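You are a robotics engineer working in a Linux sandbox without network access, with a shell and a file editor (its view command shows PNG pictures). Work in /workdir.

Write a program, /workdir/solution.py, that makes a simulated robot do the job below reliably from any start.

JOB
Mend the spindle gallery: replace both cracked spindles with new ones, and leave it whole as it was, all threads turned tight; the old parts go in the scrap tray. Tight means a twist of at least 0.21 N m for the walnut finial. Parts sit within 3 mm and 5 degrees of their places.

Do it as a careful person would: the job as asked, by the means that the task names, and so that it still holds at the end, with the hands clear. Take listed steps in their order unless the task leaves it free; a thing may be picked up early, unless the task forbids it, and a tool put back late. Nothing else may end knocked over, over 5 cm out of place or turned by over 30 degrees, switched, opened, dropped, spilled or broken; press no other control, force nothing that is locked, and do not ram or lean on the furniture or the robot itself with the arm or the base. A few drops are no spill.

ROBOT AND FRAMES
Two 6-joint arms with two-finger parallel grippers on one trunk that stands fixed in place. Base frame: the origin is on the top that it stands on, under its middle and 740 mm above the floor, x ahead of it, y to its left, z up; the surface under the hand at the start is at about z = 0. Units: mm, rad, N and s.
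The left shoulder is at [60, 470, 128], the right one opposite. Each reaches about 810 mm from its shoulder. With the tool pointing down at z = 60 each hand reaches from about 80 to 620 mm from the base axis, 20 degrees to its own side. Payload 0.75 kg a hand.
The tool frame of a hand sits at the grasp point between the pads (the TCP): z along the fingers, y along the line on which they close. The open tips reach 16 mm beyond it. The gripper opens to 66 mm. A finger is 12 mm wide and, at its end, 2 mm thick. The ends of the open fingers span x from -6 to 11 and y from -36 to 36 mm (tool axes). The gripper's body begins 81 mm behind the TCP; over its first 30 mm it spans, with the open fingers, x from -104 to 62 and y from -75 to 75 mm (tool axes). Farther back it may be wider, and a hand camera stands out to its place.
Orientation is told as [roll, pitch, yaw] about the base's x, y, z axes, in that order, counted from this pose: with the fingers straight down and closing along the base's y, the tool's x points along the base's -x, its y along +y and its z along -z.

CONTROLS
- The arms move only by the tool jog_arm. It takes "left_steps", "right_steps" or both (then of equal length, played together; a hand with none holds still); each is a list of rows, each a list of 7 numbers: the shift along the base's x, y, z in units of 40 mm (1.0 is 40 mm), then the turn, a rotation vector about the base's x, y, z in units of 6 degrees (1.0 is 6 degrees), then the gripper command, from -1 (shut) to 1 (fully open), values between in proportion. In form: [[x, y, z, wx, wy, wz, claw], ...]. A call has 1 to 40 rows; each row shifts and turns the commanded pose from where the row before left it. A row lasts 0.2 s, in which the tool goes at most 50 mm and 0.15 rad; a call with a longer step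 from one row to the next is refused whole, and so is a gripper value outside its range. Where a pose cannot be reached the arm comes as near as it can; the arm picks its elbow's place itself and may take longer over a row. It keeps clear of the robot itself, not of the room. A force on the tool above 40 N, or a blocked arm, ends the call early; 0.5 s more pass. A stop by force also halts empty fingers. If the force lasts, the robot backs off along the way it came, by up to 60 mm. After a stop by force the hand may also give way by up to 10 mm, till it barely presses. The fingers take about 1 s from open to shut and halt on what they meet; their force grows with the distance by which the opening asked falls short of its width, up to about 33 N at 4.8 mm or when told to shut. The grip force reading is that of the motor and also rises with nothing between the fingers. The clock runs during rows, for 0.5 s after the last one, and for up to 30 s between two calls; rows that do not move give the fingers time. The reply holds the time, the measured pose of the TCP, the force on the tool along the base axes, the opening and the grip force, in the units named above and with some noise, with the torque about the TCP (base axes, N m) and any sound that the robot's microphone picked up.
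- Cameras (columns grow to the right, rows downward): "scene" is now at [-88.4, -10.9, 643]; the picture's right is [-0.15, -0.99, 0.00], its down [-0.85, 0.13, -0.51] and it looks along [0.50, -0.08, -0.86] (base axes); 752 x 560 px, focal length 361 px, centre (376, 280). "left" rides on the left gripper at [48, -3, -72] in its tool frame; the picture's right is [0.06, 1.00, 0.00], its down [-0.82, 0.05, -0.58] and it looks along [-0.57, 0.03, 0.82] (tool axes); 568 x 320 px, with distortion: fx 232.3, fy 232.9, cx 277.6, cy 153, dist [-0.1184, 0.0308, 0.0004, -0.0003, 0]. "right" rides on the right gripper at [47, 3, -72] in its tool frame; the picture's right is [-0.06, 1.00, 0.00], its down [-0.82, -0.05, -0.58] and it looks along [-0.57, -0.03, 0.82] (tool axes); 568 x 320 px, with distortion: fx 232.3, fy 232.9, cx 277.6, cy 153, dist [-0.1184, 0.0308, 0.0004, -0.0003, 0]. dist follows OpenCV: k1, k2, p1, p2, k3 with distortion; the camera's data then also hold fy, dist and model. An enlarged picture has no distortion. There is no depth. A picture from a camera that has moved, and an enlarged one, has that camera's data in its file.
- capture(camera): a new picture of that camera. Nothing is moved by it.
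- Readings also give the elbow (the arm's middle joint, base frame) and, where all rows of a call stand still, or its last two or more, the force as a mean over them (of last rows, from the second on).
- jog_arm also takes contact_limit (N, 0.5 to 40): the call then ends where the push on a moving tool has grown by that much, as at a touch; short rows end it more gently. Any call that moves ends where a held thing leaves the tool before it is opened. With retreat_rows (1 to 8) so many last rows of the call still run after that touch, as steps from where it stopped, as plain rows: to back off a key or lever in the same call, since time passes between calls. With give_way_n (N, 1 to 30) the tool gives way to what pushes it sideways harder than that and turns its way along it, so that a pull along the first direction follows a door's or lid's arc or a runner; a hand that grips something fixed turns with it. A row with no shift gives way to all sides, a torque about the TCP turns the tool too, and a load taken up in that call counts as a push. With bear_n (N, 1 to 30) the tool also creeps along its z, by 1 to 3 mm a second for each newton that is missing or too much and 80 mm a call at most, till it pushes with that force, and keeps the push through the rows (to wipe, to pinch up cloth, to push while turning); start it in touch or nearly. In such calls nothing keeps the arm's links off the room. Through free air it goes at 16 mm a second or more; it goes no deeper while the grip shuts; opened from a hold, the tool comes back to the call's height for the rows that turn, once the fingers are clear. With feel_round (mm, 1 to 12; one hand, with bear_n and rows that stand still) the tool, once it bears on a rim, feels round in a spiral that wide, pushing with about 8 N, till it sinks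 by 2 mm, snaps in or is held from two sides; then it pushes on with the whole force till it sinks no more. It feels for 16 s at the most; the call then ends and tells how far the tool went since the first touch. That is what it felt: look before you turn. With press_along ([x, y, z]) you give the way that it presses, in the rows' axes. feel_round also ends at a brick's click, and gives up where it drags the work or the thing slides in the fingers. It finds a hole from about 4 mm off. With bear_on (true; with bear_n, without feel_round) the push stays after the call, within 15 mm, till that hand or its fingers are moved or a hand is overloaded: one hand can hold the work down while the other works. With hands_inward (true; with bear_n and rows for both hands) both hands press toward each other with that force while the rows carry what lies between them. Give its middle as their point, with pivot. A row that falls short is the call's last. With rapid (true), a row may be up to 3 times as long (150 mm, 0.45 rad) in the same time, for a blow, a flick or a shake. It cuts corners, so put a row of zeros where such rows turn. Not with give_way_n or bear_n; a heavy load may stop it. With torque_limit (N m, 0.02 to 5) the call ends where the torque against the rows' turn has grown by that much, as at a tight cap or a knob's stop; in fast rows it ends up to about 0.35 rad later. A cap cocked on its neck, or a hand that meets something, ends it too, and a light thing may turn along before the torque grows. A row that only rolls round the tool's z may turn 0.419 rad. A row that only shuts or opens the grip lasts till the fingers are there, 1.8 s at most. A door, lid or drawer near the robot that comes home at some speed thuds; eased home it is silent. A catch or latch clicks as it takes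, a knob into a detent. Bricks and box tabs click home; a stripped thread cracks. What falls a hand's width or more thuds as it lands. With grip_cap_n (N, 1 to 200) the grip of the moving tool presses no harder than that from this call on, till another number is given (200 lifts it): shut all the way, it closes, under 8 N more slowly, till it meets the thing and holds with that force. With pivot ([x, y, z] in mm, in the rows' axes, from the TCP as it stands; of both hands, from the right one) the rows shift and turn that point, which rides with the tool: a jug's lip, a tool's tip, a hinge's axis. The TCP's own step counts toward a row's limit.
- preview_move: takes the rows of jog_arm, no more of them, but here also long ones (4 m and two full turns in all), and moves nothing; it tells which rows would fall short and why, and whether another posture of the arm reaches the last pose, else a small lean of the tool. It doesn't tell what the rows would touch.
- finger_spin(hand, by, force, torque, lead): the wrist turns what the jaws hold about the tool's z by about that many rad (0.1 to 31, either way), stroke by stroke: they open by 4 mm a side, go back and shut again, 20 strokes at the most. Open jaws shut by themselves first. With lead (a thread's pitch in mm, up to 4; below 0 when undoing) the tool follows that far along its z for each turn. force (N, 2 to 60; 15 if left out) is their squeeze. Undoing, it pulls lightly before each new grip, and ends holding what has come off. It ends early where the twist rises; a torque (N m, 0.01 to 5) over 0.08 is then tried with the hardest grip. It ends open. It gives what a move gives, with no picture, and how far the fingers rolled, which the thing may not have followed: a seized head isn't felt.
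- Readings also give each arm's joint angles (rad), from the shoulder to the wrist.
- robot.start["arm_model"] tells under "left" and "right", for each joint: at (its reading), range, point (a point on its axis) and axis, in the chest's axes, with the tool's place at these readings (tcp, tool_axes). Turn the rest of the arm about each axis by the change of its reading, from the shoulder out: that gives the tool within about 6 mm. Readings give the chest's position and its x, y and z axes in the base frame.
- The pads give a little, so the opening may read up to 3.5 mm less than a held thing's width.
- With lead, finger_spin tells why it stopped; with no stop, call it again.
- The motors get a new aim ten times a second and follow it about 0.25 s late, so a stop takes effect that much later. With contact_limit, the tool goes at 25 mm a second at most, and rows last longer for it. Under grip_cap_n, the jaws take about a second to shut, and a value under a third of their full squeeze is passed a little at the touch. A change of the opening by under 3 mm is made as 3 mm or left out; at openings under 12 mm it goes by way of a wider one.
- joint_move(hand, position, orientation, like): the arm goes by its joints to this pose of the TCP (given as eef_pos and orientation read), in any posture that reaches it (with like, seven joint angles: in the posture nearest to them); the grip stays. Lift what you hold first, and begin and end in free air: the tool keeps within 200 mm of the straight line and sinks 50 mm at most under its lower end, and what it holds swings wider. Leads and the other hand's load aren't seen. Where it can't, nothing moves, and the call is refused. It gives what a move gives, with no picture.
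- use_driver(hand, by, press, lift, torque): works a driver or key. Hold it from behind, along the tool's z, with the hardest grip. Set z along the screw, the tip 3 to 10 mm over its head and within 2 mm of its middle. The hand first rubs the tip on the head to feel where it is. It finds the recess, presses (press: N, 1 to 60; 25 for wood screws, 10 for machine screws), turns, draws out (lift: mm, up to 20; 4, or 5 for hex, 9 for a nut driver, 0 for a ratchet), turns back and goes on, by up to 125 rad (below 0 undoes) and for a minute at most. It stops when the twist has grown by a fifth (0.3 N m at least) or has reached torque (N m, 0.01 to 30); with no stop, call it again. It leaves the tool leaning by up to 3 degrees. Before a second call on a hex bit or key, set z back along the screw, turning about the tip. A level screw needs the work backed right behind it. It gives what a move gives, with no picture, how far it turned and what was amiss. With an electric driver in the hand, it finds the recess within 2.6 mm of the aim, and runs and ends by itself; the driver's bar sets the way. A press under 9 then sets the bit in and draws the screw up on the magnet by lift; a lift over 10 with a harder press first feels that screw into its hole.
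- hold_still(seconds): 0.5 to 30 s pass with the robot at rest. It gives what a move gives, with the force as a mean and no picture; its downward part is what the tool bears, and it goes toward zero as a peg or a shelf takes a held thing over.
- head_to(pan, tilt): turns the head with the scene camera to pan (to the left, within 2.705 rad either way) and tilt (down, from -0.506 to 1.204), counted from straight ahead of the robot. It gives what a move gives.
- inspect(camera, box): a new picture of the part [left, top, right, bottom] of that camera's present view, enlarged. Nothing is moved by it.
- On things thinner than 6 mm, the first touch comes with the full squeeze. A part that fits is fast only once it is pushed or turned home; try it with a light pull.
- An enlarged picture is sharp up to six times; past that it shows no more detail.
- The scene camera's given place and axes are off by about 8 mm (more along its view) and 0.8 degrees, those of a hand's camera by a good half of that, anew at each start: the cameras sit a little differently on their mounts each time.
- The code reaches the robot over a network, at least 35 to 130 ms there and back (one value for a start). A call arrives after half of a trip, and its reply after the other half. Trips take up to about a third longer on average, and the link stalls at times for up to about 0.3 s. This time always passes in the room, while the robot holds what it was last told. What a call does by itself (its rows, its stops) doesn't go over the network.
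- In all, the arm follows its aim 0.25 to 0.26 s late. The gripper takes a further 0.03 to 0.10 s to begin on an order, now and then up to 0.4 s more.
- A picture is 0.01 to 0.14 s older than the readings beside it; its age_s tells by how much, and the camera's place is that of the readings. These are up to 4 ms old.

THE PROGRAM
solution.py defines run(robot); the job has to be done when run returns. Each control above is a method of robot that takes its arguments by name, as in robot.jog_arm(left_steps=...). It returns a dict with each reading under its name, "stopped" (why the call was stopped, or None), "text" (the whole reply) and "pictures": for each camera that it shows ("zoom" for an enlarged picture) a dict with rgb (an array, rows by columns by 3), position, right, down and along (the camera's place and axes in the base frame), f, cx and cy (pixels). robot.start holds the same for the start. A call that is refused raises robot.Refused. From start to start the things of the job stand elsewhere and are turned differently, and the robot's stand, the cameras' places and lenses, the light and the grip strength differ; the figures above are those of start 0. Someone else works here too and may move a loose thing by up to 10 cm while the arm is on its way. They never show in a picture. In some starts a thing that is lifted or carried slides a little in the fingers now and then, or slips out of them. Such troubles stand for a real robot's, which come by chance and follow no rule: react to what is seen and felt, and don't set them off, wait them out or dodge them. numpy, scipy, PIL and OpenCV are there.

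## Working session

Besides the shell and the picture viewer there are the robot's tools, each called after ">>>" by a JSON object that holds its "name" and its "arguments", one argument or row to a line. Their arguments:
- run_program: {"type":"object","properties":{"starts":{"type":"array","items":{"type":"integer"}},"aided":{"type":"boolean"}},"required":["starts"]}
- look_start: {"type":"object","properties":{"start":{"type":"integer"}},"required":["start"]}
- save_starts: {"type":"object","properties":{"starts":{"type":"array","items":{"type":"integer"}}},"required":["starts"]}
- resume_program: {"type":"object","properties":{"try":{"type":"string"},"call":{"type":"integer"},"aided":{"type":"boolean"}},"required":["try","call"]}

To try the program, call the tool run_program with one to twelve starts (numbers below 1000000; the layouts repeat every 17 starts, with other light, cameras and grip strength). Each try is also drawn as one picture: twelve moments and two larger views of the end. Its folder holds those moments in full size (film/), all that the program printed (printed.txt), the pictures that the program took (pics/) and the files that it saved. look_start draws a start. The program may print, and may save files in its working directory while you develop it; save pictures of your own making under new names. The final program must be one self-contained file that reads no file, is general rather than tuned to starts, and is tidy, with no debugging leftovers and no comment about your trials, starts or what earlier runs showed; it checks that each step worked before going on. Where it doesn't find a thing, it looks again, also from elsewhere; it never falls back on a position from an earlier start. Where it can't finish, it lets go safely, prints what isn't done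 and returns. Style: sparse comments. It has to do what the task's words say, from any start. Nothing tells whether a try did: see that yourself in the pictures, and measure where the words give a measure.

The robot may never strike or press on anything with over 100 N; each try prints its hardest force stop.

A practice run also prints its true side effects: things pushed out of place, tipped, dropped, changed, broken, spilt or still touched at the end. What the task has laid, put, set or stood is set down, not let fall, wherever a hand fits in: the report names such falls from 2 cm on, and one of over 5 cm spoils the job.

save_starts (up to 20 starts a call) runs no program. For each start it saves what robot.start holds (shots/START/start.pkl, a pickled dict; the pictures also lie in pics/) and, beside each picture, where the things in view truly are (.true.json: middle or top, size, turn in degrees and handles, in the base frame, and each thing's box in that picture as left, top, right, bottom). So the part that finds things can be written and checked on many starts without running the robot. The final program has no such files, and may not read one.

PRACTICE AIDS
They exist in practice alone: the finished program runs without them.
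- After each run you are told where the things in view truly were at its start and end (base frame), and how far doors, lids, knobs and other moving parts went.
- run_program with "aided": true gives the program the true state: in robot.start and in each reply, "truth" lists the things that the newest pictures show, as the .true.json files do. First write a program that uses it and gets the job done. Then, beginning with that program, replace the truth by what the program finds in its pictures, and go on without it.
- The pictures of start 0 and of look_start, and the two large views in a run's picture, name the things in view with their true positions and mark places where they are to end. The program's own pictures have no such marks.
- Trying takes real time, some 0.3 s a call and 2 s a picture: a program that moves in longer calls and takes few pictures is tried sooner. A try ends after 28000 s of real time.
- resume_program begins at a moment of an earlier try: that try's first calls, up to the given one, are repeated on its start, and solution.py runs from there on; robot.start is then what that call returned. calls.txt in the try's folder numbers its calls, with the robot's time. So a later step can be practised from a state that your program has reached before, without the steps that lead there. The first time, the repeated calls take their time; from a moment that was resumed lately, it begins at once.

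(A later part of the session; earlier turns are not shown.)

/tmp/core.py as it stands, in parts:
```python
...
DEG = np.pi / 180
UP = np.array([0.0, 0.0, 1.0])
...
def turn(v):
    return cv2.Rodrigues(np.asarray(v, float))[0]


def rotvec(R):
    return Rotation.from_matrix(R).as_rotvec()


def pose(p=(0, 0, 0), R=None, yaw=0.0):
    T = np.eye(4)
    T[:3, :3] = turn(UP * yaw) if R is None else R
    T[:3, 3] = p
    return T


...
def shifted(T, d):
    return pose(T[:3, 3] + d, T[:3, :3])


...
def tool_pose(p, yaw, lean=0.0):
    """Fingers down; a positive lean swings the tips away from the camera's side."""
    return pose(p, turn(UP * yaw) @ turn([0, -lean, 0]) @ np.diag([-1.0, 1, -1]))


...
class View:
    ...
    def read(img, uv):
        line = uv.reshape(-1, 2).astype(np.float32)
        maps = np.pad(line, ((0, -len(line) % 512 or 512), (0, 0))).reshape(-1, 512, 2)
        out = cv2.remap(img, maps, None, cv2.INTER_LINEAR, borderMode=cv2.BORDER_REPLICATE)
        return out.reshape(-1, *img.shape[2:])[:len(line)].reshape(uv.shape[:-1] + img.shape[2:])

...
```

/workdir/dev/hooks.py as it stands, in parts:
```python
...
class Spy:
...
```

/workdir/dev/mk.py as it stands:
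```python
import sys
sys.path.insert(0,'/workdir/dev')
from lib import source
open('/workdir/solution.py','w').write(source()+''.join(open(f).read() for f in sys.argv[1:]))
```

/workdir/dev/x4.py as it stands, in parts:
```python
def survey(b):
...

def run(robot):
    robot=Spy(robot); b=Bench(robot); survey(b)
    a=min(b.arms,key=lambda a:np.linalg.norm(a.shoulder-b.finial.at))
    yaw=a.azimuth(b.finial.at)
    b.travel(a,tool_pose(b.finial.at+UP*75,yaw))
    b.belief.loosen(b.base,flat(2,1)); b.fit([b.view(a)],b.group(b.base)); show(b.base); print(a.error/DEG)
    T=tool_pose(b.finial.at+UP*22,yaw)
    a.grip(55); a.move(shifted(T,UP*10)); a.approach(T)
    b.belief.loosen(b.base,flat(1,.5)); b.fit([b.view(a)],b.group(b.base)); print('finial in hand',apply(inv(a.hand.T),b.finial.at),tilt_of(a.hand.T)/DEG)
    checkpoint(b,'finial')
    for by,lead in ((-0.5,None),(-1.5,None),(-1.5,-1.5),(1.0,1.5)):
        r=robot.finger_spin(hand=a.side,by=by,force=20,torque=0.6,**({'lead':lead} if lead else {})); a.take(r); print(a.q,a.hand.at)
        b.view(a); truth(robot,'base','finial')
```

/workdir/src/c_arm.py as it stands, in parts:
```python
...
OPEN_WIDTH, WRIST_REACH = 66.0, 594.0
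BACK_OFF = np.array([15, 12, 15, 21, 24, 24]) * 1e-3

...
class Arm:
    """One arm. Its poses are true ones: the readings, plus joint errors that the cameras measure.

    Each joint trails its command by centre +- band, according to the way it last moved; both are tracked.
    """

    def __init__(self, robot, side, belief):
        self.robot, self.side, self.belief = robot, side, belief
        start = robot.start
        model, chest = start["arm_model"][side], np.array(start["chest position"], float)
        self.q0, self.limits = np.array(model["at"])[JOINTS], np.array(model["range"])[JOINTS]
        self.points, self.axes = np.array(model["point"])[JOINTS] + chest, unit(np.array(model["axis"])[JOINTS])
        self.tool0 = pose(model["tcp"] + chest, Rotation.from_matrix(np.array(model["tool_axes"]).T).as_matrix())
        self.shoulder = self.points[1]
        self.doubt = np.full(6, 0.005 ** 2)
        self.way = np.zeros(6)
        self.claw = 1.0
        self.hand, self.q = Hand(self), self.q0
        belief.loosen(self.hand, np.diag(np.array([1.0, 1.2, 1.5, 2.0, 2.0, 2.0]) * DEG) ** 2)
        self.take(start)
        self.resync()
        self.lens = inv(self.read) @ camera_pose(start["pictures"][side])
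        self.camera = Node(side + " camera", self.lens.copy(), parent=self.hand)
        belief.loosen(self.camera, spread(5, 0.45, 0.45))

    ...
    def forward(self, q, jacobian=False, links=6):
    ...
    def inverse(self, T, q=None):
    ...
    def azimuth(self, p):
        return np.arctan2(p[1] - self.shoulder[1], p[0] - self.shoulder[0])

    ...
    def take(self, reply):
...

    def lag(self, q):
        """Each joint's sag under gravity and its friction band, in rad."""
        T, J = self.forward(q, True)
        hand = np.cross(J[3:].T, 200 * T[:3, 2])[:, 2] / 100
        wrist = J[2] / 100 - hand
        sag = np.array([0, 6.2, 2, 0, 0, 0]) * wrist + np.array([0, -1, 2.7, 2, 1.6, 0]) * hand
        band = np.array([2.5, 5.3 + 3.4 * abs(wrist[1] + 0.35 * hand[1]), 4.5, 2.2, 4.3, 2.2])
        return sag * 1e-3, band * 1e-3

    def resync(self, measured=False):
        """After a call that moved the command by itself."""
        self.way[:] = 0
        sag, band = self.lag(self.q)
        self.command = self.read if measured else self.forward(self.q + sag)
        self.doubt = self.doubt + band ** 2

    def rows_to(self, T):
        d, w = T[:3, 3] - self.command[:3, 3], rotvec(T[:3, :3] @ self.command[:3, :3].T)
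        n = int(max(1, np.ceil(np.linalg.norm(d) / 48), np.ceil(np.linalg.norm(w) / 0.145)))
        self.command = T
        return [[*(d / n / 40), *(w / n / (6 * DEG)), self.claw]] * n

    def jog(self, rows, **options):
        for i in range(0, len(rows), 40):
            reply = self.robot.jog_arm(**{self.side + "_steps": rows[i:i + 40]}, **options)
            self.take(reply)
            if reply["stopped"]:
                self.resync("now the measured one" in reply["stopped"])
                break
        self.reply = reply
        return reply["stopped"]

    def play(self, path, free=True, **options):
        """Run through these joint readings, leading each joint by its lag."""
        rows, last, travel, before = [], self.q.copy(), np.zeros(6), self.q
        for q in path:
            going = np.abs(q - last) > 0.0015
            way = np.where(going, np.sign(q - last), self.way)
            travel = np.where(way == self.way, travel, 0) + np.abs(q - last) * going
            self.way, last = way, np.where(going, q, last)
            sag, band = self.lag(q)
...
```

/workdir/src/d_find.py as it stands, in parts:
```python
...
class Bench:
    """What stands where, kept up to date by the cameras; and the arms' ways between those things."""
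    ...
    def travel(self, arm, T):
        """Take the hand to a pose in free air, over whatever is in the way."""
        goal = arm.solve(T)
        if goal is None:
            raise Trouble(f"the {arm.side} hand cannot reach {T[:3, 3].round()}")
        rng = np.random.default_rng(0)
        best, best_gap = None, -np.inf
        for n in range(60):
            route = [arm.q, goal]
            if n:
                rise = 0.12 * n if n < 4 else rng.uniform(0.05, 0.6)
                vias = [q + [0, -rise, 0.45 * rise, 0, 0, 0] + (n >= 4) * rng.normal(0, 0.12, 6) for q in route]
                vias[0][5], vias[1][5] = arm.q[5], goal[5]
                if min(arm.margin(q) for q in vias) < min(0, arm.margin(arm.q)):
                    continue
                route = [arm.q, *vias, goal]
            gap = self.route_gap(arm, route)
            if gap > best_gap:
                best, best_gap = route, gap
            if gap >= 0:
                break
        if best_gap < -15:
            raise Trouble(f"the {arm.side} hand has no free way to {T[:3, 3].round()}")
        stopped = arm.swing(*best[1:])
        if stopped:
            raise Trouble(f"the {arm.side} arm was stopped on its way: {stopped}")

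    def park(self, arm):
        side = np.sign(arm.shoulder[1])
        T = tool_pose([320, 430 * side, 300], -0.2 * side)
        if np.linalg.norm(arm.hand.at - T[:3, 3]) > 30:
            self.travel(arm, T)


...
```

```bash
cd /workdir; python3 - <<'E'
s=open('src/c_arm.py').read()
a=s.index('    def lag(self')
s=s[:a]+'''    def lag(self, q):
        """Each joint's sag under gravity and its friction band, in rad, and the Jacobian."""
        T, J = self.forward(q, True)
        hand = np.cross(J[3:].T, 200 * T[:3, 2])[:, 2] / 100
        wrist = J[2] / 100 - hand
        camera = np.cross(J[3:].T, T[:3, 0])[:, 2]
        sag = [0, 5.4, 1.5, 0, 0, 0] * wrist + [0, 1.8, 0.3, 3, 1.8, 0] * hand + [0, 2.5, -2, -2, -2, 0] * camera
        band = np.array([1.7, 5.8 + 3.0 * abs(wrist[1] + 0.35 * hand[1]), 4.3, 1.8, 4.5, 1.2])
        return sag * 1e-3, band * 1e-3, J

    def aim(self, q, way=0.0, push=(0, 0, 0)):
        """The command under which the joints, moving that way, read q while the hand pushes with that force."""
        sag, band, J = self.lag(q)
        return self.forward(q + sag + way * band + self.bias + J[:3].T @ push / 1000 / STIFFNESS)

    def anchor(self):
        """Make the command exactly known again, in free air."""
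        if self.adrift:
            self.command = self.aim(self.q)
            angles = Rotation.from_matrix(self.command[:3, :3] @ np.diag([-1.0, 1, -1])).as_euler("xyz")
            try:
                self.take(self.robot.joint_move(hand=self.side, position=self.command[:3, 3].tolist(),
                                                orientation=angles.tolist(), like=np.insert(self.q, 2, 0).tolist()))
                self.adrift = False
            except self.robot.Refused:
                pass

    def rows_to(self, T):
        d, w = T[:3, 3] - self.command[:3, 3], rotvec(T[:3, :3] @ self.command[:3, :3].T)
        n = int(max(1, np.ceil(np.linalg.norm(d) / 48), np.ceil(np.linalg.norm(w) / 0.145)))
        self.command = T
        return [[*(d / n / 40), *(w / n / (6 * DEG)), self.claw]] * n

    def still(self, count):
        return [[0] * 6 + [self.claw]] * count

    def jog(self, rows, **options):
        """Gives the reason for a stop, or None."""
        for i in range(0, len(rows), 40):
            reply = self.robot.jog_arm(**{self.side + "_steps": rows[i:i + 40]}, **options)
            self.take(reply)
            if reply["stopped"]:
                self.command = self.read if "now the measured one" in reply["stopped"] else self.aim(self.q)
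                self.adrift = True
                break
        return reply["stopped"]

    def play(self, path, push=(0, 0, 0), learn=True, **options):
        """Run through these joint readings, leading each joint by its friction; then let the friction go slack."""
        rows, last, way, travel, before = [], self.q, np.zeros(6), np.zeros(6), self.q
        for q in path:
            going = np.abs(q - last) > 0.0012
            turned = going & (np.sign(q - last) != way)
            way = np.where(going, np.sign(q - last), way)
            travel = np.where(turned, 0, travel) + np.abs(q - last) * going
            last = np.where(going, q, last)
            rows += self.rows_to(self.aim(q, way, push))
        rows += self.still(3)
        rows += self.rows_to(self.aim(path[-1], 0.0, push))
        stopped = self.jog(rows + self.still(1), **options)
        self.doubt = self.doubt + 0.0007 ** 2 + 0.003 ** 2 * np.abs(self.q - before).sum()
        if learn and not stopped:
            gain = self.doubt / (self.doubt + 0.0015 ** 2) * (travel > 0.005)
            self.bias = np.clip(self.bias + gain * (path[-1] - self.q), -0.03, 0.03)
            self.doubt = self.doubt * (1 - gain)
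        return stopped

    def line(self, A, B, q, step, last_step):
        """Joint readings along a straight line, slowing down at its end."""
        d = B[:3, 3] - A[:3, 3]
        w = rotvec(B[:3, :3] @ A[:3, :3].T)
        length = max(np.linalg.norm(d), 300 * np.linalg.norm(w), 1e-6)
        left, size = [0.0], min(step, last_step)
        while left[-1] + 1.3 * size < length:
            left.append(left[-1] + size)
            size = min(step, size * 1.7)
        path = []
        for s in 1 - np.array(left[::-1]) / length:
            q = self.inverse(pose(A[:3, 3] + s * d, turn(s * w) @ A[:3, :3]), q + self.error) - self.error
            path.append(q)
        return path

    def move(self, *goals, step=12.0, **options):
        path, A = [self.q], self.hand.T
        for B in goals:
            path += self.line(A, B, path[-1], step, 2.0 if B is goals[-1] else step / 2)
            A = B
        return self.play(path[1:], **options)

    def swing(self, *goals, **options):
        """Through these joint readings on straight lines in joint space."""
        path = [self.q]
        for q in goals:
            a = path[-1]
            n = max(1, int(np.ceil((np.abs(q - a) / [0.07, 0.07, 0.1, 0.11, 0.11, 0.12]).max())))
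            s = np.arange(1, n + 1) / n if q is not goals[-1] else np.r_[np.arange(1, n) / n, 1 - 0.45 / n, 1 - 0.15 / n, 1]
            path += [a + k * (q - a) for k in s]
        return self.play(path[1:], **options)

    def approach(self, T, depth=0.0, rise=8.0, **options):
        """Come down on T with every joint sliding, and go on by depth. This repeats to a fraction of a millimetre."""
        top = shifted(T, UP * rise)
        q_top = self.inverse(top, self.q + self.error) - self.error
        path = self.line(top, shifted(T, -UP * depth), q_top, 1.5, 1.5)
        way = np.where(path[-1] - q_top < -0.003, -1, 1)
        way[[0, 3, 5]] = 1
        lead = [q_top - way * BACK_OFF * k for k in (1, 1, 0.8, 0.6, 0.4, 0.2, 0)]
        return self.play(lead + path, learn=depth == 0, **options)

    def press(self, force):
        """Bear down with this force where the hand stands, through the joints' own softness."""
        return self.jog(self.rows_to(self.aim(self.q, 0.0, -UP * force)) + self.still(2))

    def roll(self, angle, step=0.14, **options):
        """Turn about the tool's z."""
        n = int(np.ceil(abs(angle) / step))
        z = self.command[:3, 2]
        self.command = self.command @ pose(yaw=angle)
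        return self.jog([[0, 0, 0, *(z * angle / n / (6 * DEG)), self.claw]] * n + self.still(2), **options)

    def grip(self, width, **options):
        """Ask for this opening; 0 shuts."""
        self.claw = float(np.clip(2 * width / OPEN_WIDTH - 1, -1, 1))
        self.jog(self.still(2), **options)
        return self.width
'''
s=s.replace("        self.way = np.zeros(6)\n","        self.bias = np.zeros(6)\n").replace("        self.resync()\n","        self.command, self.adrift = self.aim(self.q), True\n")
s=s.replace("BACK_OFF = np","STIFFNESS = np.array([100, 95, 250, 45, 45, 10.0])\nBACK_OFF = np")
s=s.replace("Each joint trails its command by centre +- band, according to the way it last moved; both are tracked.","Each joint trails its command by a sag, plus or minus a friction band according to the way it moves.")
open('src/c_arm.py','w').write(s)
s=open('src/d_find.py').read()
s=s.replace('''{stopped}")
''','''{stopped}")
        arm.anchor()
''')
open('src/d_find.py','w').write(s)
E
python3 - <<'E'
s=open('/workdir/dev/x4.py').read()
a=s.index("def run(")
open('/workdir/dev/survey.py','w').write(s[:a])
E
cat > dev/x5.py <<'E'

def run(robot):
    robot=Spy(robot); b=Bench(robot); survey(b); rng=np.random.default_rng(0)
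    def rep(tag): print('%-10s'%tag,a.hand.at-T[:3,3],rotvec(a.hand.T[:3,:3]@T[:3,:3].T)*1e3,'%.2f'%a.q[5],a.force,a.bias*1e3)
    for a,p in ((b.right,[258,-34,215]),(b.left,[200,200,200]),(b.right,[200,-250,100])):
        T=tool_pose(p,a.azimuth(p)); b.travel(a,T); rep('travel')
        for i in range(5):
            a.approach(T); rep('approach')
        a.jog(a.still(30)); rep('hold')
        for s in (2.6,-5.2,5.2,-2.6):
            a.roll(s); rep('roll')
        for i in range(8):
            T=shifted(T,rng.normal(0,2,3)*[1,1,0]); a.move(T); rep('small')
        T0=T
        for i in range(4):
            T=shifted(T0,UP*(-10 if i%2==0 else 0)); a.move(T,step=3); rep('vert')
        b.park(a)
E
python3 dev/mk.py dev/hooks.py dev/survey.py dev/x5.py
```

```text
(no output)
```

>>> {"name": "run_program", "arguments": {
  "starts": [0]
}}

```text
start 0: the program ran to its end; ended at 296 s after 78 calls; force stops 0; side effects: none; picture: runs/016_start0/film.png
truly, at the start (base frame, mm): oak rail base middle [258.0, -34.0, 77.0], turned -51.0 degrees; oak spindle middle [178.0, 64.0, 78.0], turned -51.0 degrees; oak spindle middle [205.0, 232.0, 70.0], turned -90.0 degrees; oak spindle middle [231.0, -1.0, 78.0], turned -51.0 degrees; oak spindle middle [205.0, 182.0, 70.0], turned -90.0 degrees; oak spindle middle [311.0, -99.0, 78.0], turned -51.0 degrees; oak spindle middle [337.0, -131.0, 78.0], turned -51.0 degrees; oak handrail middle [258.0, -34.0, 135.0], turned -51.0 degrees; walnut finial middle [258.0, -34.0, 161.0], turned -51.0 degrees; cracked spindle middle [205.0, 31.0, 78.0], turned -51.0 degrees; cracked spindle middle [284.0, -66.0, 78.0], turned -51.0 degrees; scrap tray top [319.0, -339.0, 4.0], turned -102.0 degrees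; spindle holder middle [274.0, 207.0, 11.0], turned -90.0 degrees; leaflet middle [571.0, 58.0, 133.0], turned -106.0 degrees; scrap tray middle [319.0, -339.0, 15.0], turned -102.0 degrees
truly, at the end (base frame, mm): oak rail base middle [258.0, -34.0, 77.0], turned -51.0 degrees; oak spindle middle [178.0, 64.0, 78.0], turned -51.0 degrees; oak spindle middle [205.0, 232.0, 70.0], turned -90.0 degrees; oak spindle middle [231.0, -1.0, 78.0], turned -51.0 degrees; oak spindle middle [205.0, 182.0, 70.0], turned -90.0 degrees; oak spindle middle [311.0, -99.0, 78.0], turned -51.0 degrees; oak spindle middle [337.0, -131.0, 78.0], turned -51.0 degrees; oak handrail middle [258.0, -34.0, 135.0], turned -51.0 degrees; walnut finial middle [258.0, -34.0, 161.0], turned -51.0 degrees; cracked spindle middle [205.0, 31.0, 78.0], turned -51.0 degrees; cracked spindle middle [284.0, -66.0, 78.0], turned -51.0 degrees; scrap tray top [319.0, -339.0, 4.0], turned -102.0 degrees; scrap tray middle [319.0, -339.0, 15.0], turned -102.0 degrees; walnut brace middle [333.0, 575.0, 18.0], turned -90.0 degrees; walnut brace middle [295.0, 575.0, 18.0], turned -90.0 degrees; walnut brace middle [371.0, 575.0, 18.0], turned -90.0 degrees
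el     [ 0.4  2.  -0.9] [ 1.69 -1.07  0.05] 0.00 [ 0.9  1.7 -1.9] [-5.24 -7.    5.14 -0.09  1.18 -7.93]
approach   [0.7 0.1 1.4] [ 4.45 -0.45  3.05] -0.01 [1.6 2.1 0.7] [-3.19 -5.1   6.21 -2.15  0.44 -3.64]
approach   [0.3 0.8 0.7] [ 1.15 -1.91  4.05] -0.00 [1.5 5.4 3.3] [-3.86 -5.24  7.55 -1.54  0.17 -2.66]
approach   [0.1 0.2 0.3] [-1.69  1.07  0.05] -0.00 [2.1 4.5 0.9] [-3.89 -5.89  8.65 -1.54 -1.1  -2.67]
approach   [ 0.9 -0.6  0.3] [ 0.08 -3.6  -0.95] 0.00 [ 1.5  0.2 -1.8] [-3.13 -5.12  8.35 -0.13 -0.76 -2.92]
approach   [ 0.4 -0.1  0.6] [-1.07 -1.69  1.05] -0.00 [1.1 3.3 0.4] [-3.14 -4.9   9.04  0.78 -1.66 -2.91]
hold       [ 0.1 -0.9  0. ] [-1.07 -1.69  1.05] -0.00 [2.04 3.76 1.27] [-3.14 -4.9   9.04  0.78 -1.66 -2.91]
roll       [-0.2 -1.  -0.1] [    0.       0.   -2602.95] 2.60 [1.9  1.93 1.41] [-3.14 -4.9   9.04  0.78 -1.66 -2.91]
roll       [ 0.1 -1.1 -0.2] [  -2.01   -1.8  2598.23] -2.60 [1.01 2.55 1.35] [-3.14 -4.9   9.04  0.78 -1.66 -2.91]
roll       [-0.2 -0.8  0. ] [    0.79     2.58 -2600.95] 2.60 [-0.23 -0.91 -0.69] [-3.14 -4.9   9.04  0.78 -1.66 -2.91]
roll       [-0.  -0.5  0.3] [ 1.21 -5.53 -5.96] 0.01 [ 0.49  0.78 -1.23] [-3.14 -4.9   9.04  0.78 -1.66 -2.91]
small      [-1.6  -2.23 -2.4 ] [-5.9   3.77 -3.95] -0.00 [-2.7 -3.4 -4.1] [-3.38 -4.71  4.81  0.78 -1.66 -4.93]
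small      [ 0.41  0.38 -0.4 ] [ 1.69 -1.07 -0.95] 0.00 [ 0.3  1.6 -0.4] [-3.15 -4.71  4.64  0.78 -1.66 -4.93]
small      [-0.21  0.09  0.7 ] [ 1.69 -1.07 -0.95] 0.01 [ 1.3  1.1 -0.3] [-3.53 -4.71  4.64  0.78 -1.66 -5.89]
small      [0.4  1.06 1.2 ] [ 2.76  0.61 -0.95] 0.00 [2.7 3.  2.2] [-3.25 -4.71  4.64  0.78 -1.66 -5.57]
small      [0.97 1.2  1.4 ] [ 4.83 -5.44  1.04] 0.00 [4.2 4.6 1.7] [-3.25 -3.52  6.66  0.78 -1.66 -5.57]
small      [-0.04 -0.26  0.3 ] [1.07 1.69 1.05] 0.00 [ 0.7  2.6 -0.1] [-3.25 -3.52  6.66  0.78 -1.66 -5.57]
small      [-0.1 -0.8 -1.5] [-4.22  2.69  0.05] -0.00 [ 1.6  3.9 -0.2] [-3.25 -5.41  5.39  0.78 -1.66 -5.57]
small      [0.2  0.79 1.9 ] [ 4.84 -5.44  1.04] 0.02 [-0.2 -1.7 -2.4] [-4.91 -2.83  5.39  0.78 -1.66 -7.24]
vert       [0.8  0.29 0.2 ] [ 1.69 -1.07  3.05] 0.01 [ 1.1  1.3 -0.9] [-4.91 -3.11  6.18  0.78 -0.67 -7.24]
vert       [ 0.4  -1.61 -1.5 ] [-2.84  2.98  5.05] 0.00 [ 0.  -1.1 -3.4] [-4.91 -3.79  3.87  0.78  0.27 -7.24]
vert       [0.5  0.49 0.9 ] [2.76 0.62 5.05] 0.01 [0.5 3.3 2.1] [-3.4  -3.44  5.26  0.78 -0.46 -1.46]
vert       [ 0.1  -1.01 -0.3 ] [ 1.08  1.69 -1.95] 0.01 [-0.3 -0.6 -3. ] [-3.4  -2.34  3.62  0.78  0.09  0.16]
```

```bash
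cd /workdir; cat $(ls -d runs/* | tail -1)/printed.txt | grep -v fit
```

```text
 #2 joint_move {'hand': 'left', 'position': [318.75702317680253, 427.4516517804831, 304.87808935056097], 'orientation': [0.0011818746467483071, -0.019832541280776717, -0.2101634291587915], 'like': [0.16298488579944484, -0.28899209800486136, 0.0, 1.6417337717027942, -0.007406945076423045, 1.7964573403824717, -0.04050565139469407]} [319.5 427.8 297.6] F[-2.  -0.4 -3.8] M[0.08 0.   0.04] w66.0 g0 t10 | None | []
 #4 joint_move {'hand': 'right', 'position': [319.2099872968115, -430.0806931834236, 304.9069277897152], 'orientation': [-0.0009942911852255237, -0.020118136962915534, 0.20006433728165846], 'like': [0.1582142354530048, -0.29012362309385675, 0.0, 1.6396324157998245, -0.0030569487681024457, 1.7927027407360192, -0.04427821783401008]} [ 320.6 -429.7  298.6] F[ 0.2  0.3 -2.9] M[-0.07 -0.24 -0.03] w66.0 g0 t19 | None | []
    est  gallery [264.67 -23.58  -0.  ] yaw -49.8 tilt 0.0
    est  holder [275.88 217.16   0.  ] yaw 1.4 tilt 0.0
    est  scrap tray [ 331.11 -326.8     0.  ] yaw -99.8 tilt 0.0
    est  leaflet [573.83  74.95   0.  ] yaw -104.3 tilt 0.0
travel     [ 1.5 -0.2  0.5] [ 3.06  1.9  -1.41] -0.00 [1.6 3.9 0.2] [-0.79 -1.53 -1.67  2.94  5.16 -0.86]
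approach   [-0.9  1.2  3. ] [8.03 0.75 1.6 ] -0.00 [3.3 7.6 3.5] [-1.38 -0.92  2.86 -0.77  3.84 -0.89]
approach   [ 0.2 -0.3  1.3] [-0.99  2.65  0.59] -0.00 [1.4 3.7 1. ] [-0.72 -1.73  6.16 -1.87  0.46 -0.09]
approach   [0.3 0.1 0.5] [0.   0.   0.59] -0.00 [ 4.2 11.4  4.9] [-0.51 -2.28  7.74 -1.87 -0.58  0.36]
approach   [-0.5  1.3  0.4] [-0.83 -1.82  0.59] 0.00 [-1.6 -3.  -2.7] [-1.72 -4.24 11.47 -1.01 -2.35 -0.48]
approach   [-0.4  0.2  0.8] [ 0.08 -2.24 -1.41] 0.00 [0.4 2.7 0.7] [-2.45 -4.11 12.37 -0.17 -2.96 -1.67]
hold       [-0.3 -0.   0.7] [ 0.08 -2.24 -1.41] 0.00 [0.43 1.72 0.62] [-2.45 -4.11 12.37 -0.17 -2.96 -1.67]
roll       [-0.1 -0.4  0.6] [    0.       0.   -2603.41] 2.60 [0.65 0.49 0.49] [-2.45 -4.11 12.37 -0.17 -2.96 -1.67]
roll       [ 0.4 -0.1 -0.2] [  -5.53   -2.39 2595.77] -2.60 [3.33 7.21 3.77] [-2.45 -4.11 12.37 -0.17 -2.96 -1.67]
roll       [-0.5 -1.   1.3] [   -2.66     0.41 -2596.41] 2.60 [-1.47 -1.86 -0.94] [-2.45 -4.11 12.37 -0.17 -2.96 -1.67]
roll       [-0.5 -1.1  1.3] [ 0.83  1.82 -1.41] 0.00 [-1.35 -2.33 -1.13] [-2.45 -4.11 12.37 -0.17 -2.96 -1.67]
small      [-0.55 -0.24 -1.2 ] [-2.73  1.25 -3.41] 0.00 [ 3.7 10.2  5.5] [-2.45 -4.11 12.37 -0.17 -2.96 -1.67]
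small      [-0.06 -0.26 -1.5 ] [-2.65 -0.99 -1.41] -0.00 [ 1.3  4.1 -0.2] [-2.45 -4.11 12.37 -0.17 -2.96 -2.61]
small      [ 0.53 -1.36 -2.6 ] [-7.2   1.08 -1.4 ] -0.01 [ 5.5 11.   5. ] [-2.45 -4.18  7.32 -0.17 -1.96 -2.5 ]
small      [-0.54 -0.11  0.8 ] [ 2.73 -1.24  0.59] -0.00 [ 0.3  1.8 -0.5] [-3.05 -2.37  5.75 -0.17 -1.96 -2.5 ]
small      [0.61 0.33 0.  ] [2.65 1.   2.59] 0.00 [4.3 9.5 4.7] [-2.18 -2.67  6.22 -0.17 -1.96 -0.26]
small      [-0.32  0.11 -0.1 ] [-0.41 -0.91 -1.41] 0.01 [-0.4 -1.7 -2.6] [-2.18 -2.59  5.94 -0.17 -1.96 -1.43]
small      [-0.65 -0.87 -1.4 ] [-4.55  2.07 -2.41] 0.01 [-1.5 -4.2 -2.4] [-2.18 -2.12  3.12 -0.17 -1.71 -1.43]
small      [0.12 0.96 3.  ] [ 8.19 -3.74 -3.41] 0.01 [0.2 1.6 1.4] [-2.56 -2.12  6.03 -0.17 -1.71 -3.56]
vert       [ 0.22 -0.74 -0.  ] [ 0.   -0.    0.59] 0.00 [-3.4 -9.6 -5.9] [-2.56 -2.12  3.96 -0.17 -0.78 -3.56]
vert       [ 0.92 -0.04 -1.9 ] [-4.47 -0.17  0.59] 0.00 [3.8 9.2 4.8] [-2.56 -4.78  3.97 -0.17 -0.8  -3.56]
vert       [0.52 1.06 2.5 ] [ 4.14 -2.97  2.59] -0.00 [-1.  -3.8 -3.2] [-2.56 -5.78  9.73 -0.17 -3.09 -3.56]
vert       [-0.38 -0.44 -0.5 ] [-3.14  0.33  2.59] -0.00 [-3.6 -8.4 -5.9] [-2.56 -5.78  8.8  -0.17 -3.72 -3.56]
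travel     [-0.5 -2.5  2.9] [-12.07  -0.57 -10.03] -0.01 [ 1.2 -2.5  0.7] [-1.84 -0.98  1.36  7.16  2.86  0.14]
approach   [-0.9 -0.5 -0.3] [-2.31  4.44  1.  ] -0.00 [ 0.1 -1.1 -1. ] [-1.89 -1.1   0.92  2.68  3.42 -0.14]
approach   [-0.  -0.7  0.4] [-0.92  1.78 -2.  ] -0.00 [-0.1 -2.1 -0.8] [-1.78 -1.95  2.4   1.6   2.8   0.97]
approach   [ 0.3 -0.2  0.6] [0.85 2.7  1.  ] -0.00 [ 0.3 -1.2 -1.3] [-1.   -2.83  4.11  0.72  1.13  1.43]
approach   [ 0.5 -0.6  0.6] [-0.  0.  3.] 0.00 [ 1.5 -4.9  3.7] [-0.78 -3.74  5.84  0.72  0.31  0.45]
approach   [-0.4  0.3  0.2] [0.85 2.7  1.  ] -0.00 [ 1.2 -3.2  1. ] [-0.54 -3.64  6.02 -0.09 -0.75  0.38]
hold       [-0.3  0.5  0. ] [-0.92  1.78 -1.  ] -0.00 [ 2.38 -3.73  1.79] [-0.54 -3.64  6.02 -0.09 -0.75  0.38]
roll       [-0.3  0.2  0.2] [   -1.98    -1.84 -2601.18] -2.60 [ 0.49 -1.29 -0.35] [-0.54 -3.64  6.02 -0.09 -0.75  0.38]
roll       [0.2 0.6 0.2] [  -0.55    2.64 2593.  ] 2.59 [ 0.63 -2.29  0.12] [-0.54 -3.64  6.02 -0.09 -0.75  0.38]
roll       [-0.7  0.4  0.9] [   -1.97    -1.84 -2596.18] -2.60 [ 1.11 -1.87  0.29] [-0.54 -3.64  6.02 -0.09 -0.75  0.38]
roll       [0.1 0.8 0.4] [-4.47 -0.06 -6.  ] -0.01 [ 1.17 -1.54  1.3 ] [-0.54 -3.64  6.02 -0.09 -0.75  0.38]
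small      [-0.31  1.11 -0.8 ] [6.25 0.99 0.99] -0.00 [-0.2  0.6  0. ] [-0.54 -3.87  5.1  -0.09 -0.75  0.38]
small      [ 0.04  0.03 -0.2 ] [ 0.92 -1.77  1.  ] 0.00 [ 0.8 -0.5 -1.6] [-1.13 -3.87  5.1  -0.09 -0.75 -0.84]
small      [0.76 0.45 1.4 ] [-4.44 -2.31  1.  ] 0.01 [ 1.7 -3.6  1.4] [ 0.12 -3.87  5.1  -0.09 -0.75 -0.84]
small      [0.47 0.12 0.4 ] [-1.77 -0.92  1.  ] 0.00 [ 0.8 -2.9  0.2] [ 0.12 -3.87  5.1  -0.09 -0.75 -0.84]
small      [ 0.98  0.38 -0.4 ] [ 0. -0.  1.] 0.01 [ 2.2 -1.9  0.8] [ 1.79 -3.87  5.1  -0.09 -0.75 -0.84]
small      [-1.21  1.39 -0.8 ] [1.77 0.92 1.  ] 0.00 [-1.7  3.4 -3.6] [ 1.79 -1.16  0.6  -0.09 -0.75 -0.84]
small      [ 0.4  -0.47 -0.3 ] [ 1.84 -3.55  1.  ] -0.00 [ 0.9  0.4 -0.7] [ 0.65 -1.16  1.16 -0.09 -0.75 -3.21]
small      [ 0.43 -1.68  1.2 ] [-3.52 -4.08 -0.99] -0.01 [ 2.3 -4.1  2.1] [ 0.65 -2.19  3.79 -0.09 -0.75 -4.11]
vert       [ 0.43 -0.68  1.3 ] [-3.52 -4.08 -1.99] -0.01 [ 0.2  0.7 -1.5] [ 0.65 -2.19  5.29 -0.09 -0.23 -4.11]
vert       [-0.47  1.22  0.1 ] [-0.  0. -9.] -0.02 [-2.5  2.3 -4.4] [ 0.65 -2.19  3.27 -0.09 -0.37 -4.11]
vert       [ 0.13 -0.78  0.7 ] [-1.78 -0.91 -9.  ] -0.02 [ 1.3 -4.1  2.1] [ 0.65 -2.74  4.86 -0.09 -0.56  1.35]
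vert       [-0.77  1.22 -0.7 ] [-1.78 -0.92 -2.  ] -0.01 [-1.7  2.  -3.8] [ 0.65 -2.74  0.83 -0.09  1.65  2.24]
travel     [ 0.4  2.  -0.9] [ 1.69 -1.07  0.05] 0.00 [ 0.9  1.7 -1.9] [-5.24 -7.    5.14 -0.09  1.18 -7.93]
approach   [0.7 0.1 1.4] [ 4.45 -0.45  3.05] -0.01 [1.6 2.1 0.7] [-3.19 -5.1   6.21 -2.15  0.44 -3.64]
approach   [0.3 0.8 0.7] [ 1.15 -1.91  4.05] -0.00 [1.5 5.4 3.3] [-3.86 -5.24  7.55 -1.54  0.17 -2.66]
approach   [0.1 0.2 0.3] [-1.69  1.07  0.05] -0.00 [2.1 4.5 0.9] [-3.89 -5.89  8.65 -1.54 -1.1  -2.67]
approach   [ 0.9 -0.6  0.3] [ 0.08 -3.6  -0.95] 0.00 [ 1.5  0.2 -1.8] [-3.13 -5.12  8.35 -0.13 -0.76 -2.92]
approach   [ 0.4 -0.1  0.6] [-1.07 -1.69  1.05] -0.00 [1.1 3.3 0.4] [-3.14 -4.9   9.04  0.78 -1.66 -2.91]
hold       [ 0.1 -0.9  0. ] [-1.07 -1.69  1.05] -0.00 [2.04 3.76 1.27] [-3.14 -4.9   9.04  0.78 -1.66 -2.91]
roll       [-0.2 -1.  -0.1] [    0.       0.   -2602.95] 2.60 [1.9  1.93 1.41] [-3.14 -4.9   9.04  0.78 -1.66 -2.91]
roll       [ 0.1 -1.1 -0.2] [  -2.01   -1.8  2598.23] -2.60 [1.01 2.55 1.35] [-3.14 -4.9   9.04  0.78 -1.66 -2.91]
roll       [-0.2 -0.8  0. ] [    0.79     2.58 -2600.95] 2.60 [-0.23 -0.91 -0.69] [-3.14 -4.9   9.04  0.78 -1.66 -2.91]
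roll       [-0.  -0.5  0.3] [ 1.21 -5.53 -5.96] 0.01 [ 0.49  0.78 -1.23] [-3.14 -4.9   9.04  0.78 -1.66 -2.91]
small      [-1.6  -2.23 -2.4 ] [-5.9   3.77 -3.95] -0.00 [-2.7 -3.4 -4.1] [-3.38 -4.71  4.81  0.78 -1.66 -4.93]
small      [ 0.41  0.38 -0.4 ] [ 1.69 -1.07 -0.95] 0.00 [ 0.3  1.6 -0.4] [-3.15 -4.71  4.64  0.78 -1.66 -4.93]
small      [-0.21  0.09  0.7 ] [ 1.69 -1.07 -0.95] 0.01 [ 1.3  1.1 -0.3] [-3.53 -4.71  4.64  0.78 -1.66 -5.89]
small      [0.4  1.06 1.2 ] [ 2.76  0.61 -0.95] 0.00 [2.7 3.  2.2] [-3.25 -4.71  4.64  0.78 -1.66 -5.57]
small      [0.97 1.2  1.4 ] [ 4.83 -5.44  1.04] 0.00 [4.2 4.6 1.7] [-3.25 -3.52  6.66  0.78 -1.66 -5.57]
small      [-0.04 -0.26  0.3 ] [1.07 1.69 1.05] 0.00 [ 0.7  2.6 -0.1] [-3.25 -3.52  6.66  0.78 -1.66 -5.57]
small      [-0.1 -0.8 -1.5] [-4.22  2.69  0.05] -0.00 [ 1.6  3.9 -0.2] [-3.25 -5.41  5.39  0.78 -1.66 -5.57]
small      [0.2  0.79 1.9 ] [ 4.84 -5.44  1.04] 0.02 [-0.2 -1.7 -2.4] [-4.91 -2.83  5.39  0.78 -1.66 -7.24]
vert       [0.8  0.29 0.2 ] [ 1.69 -1.07  3.05] 0.01 [ 1.1  1.3 -0.9] [-4.91 -3.11  6.18  0.78 -0.67 -7.24]
vert       [ 0.4  -1.61 -1.5 ] [-2.84  2.98  5.05] 0.00 [ 0.  -1.1 -3.4] [-4.91 -3.79  3.87  0.78  0.27 -7.24]
vert       [0.5  0.49 0.9 ] [2.76 0.62 5.05] 0.01 [0.5 3.3 2.1] [-3.4  -3.44  5.26  0.78 -0.46 -1.46]
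vert       [ 0.1  -1.01 -0.3 ] [ 1.08  1.69 -1.95] 0.01 [-0.3 -0.6 -3. ] [-3.4  -2.34  3.62  0.78  0.09  0.16]
```

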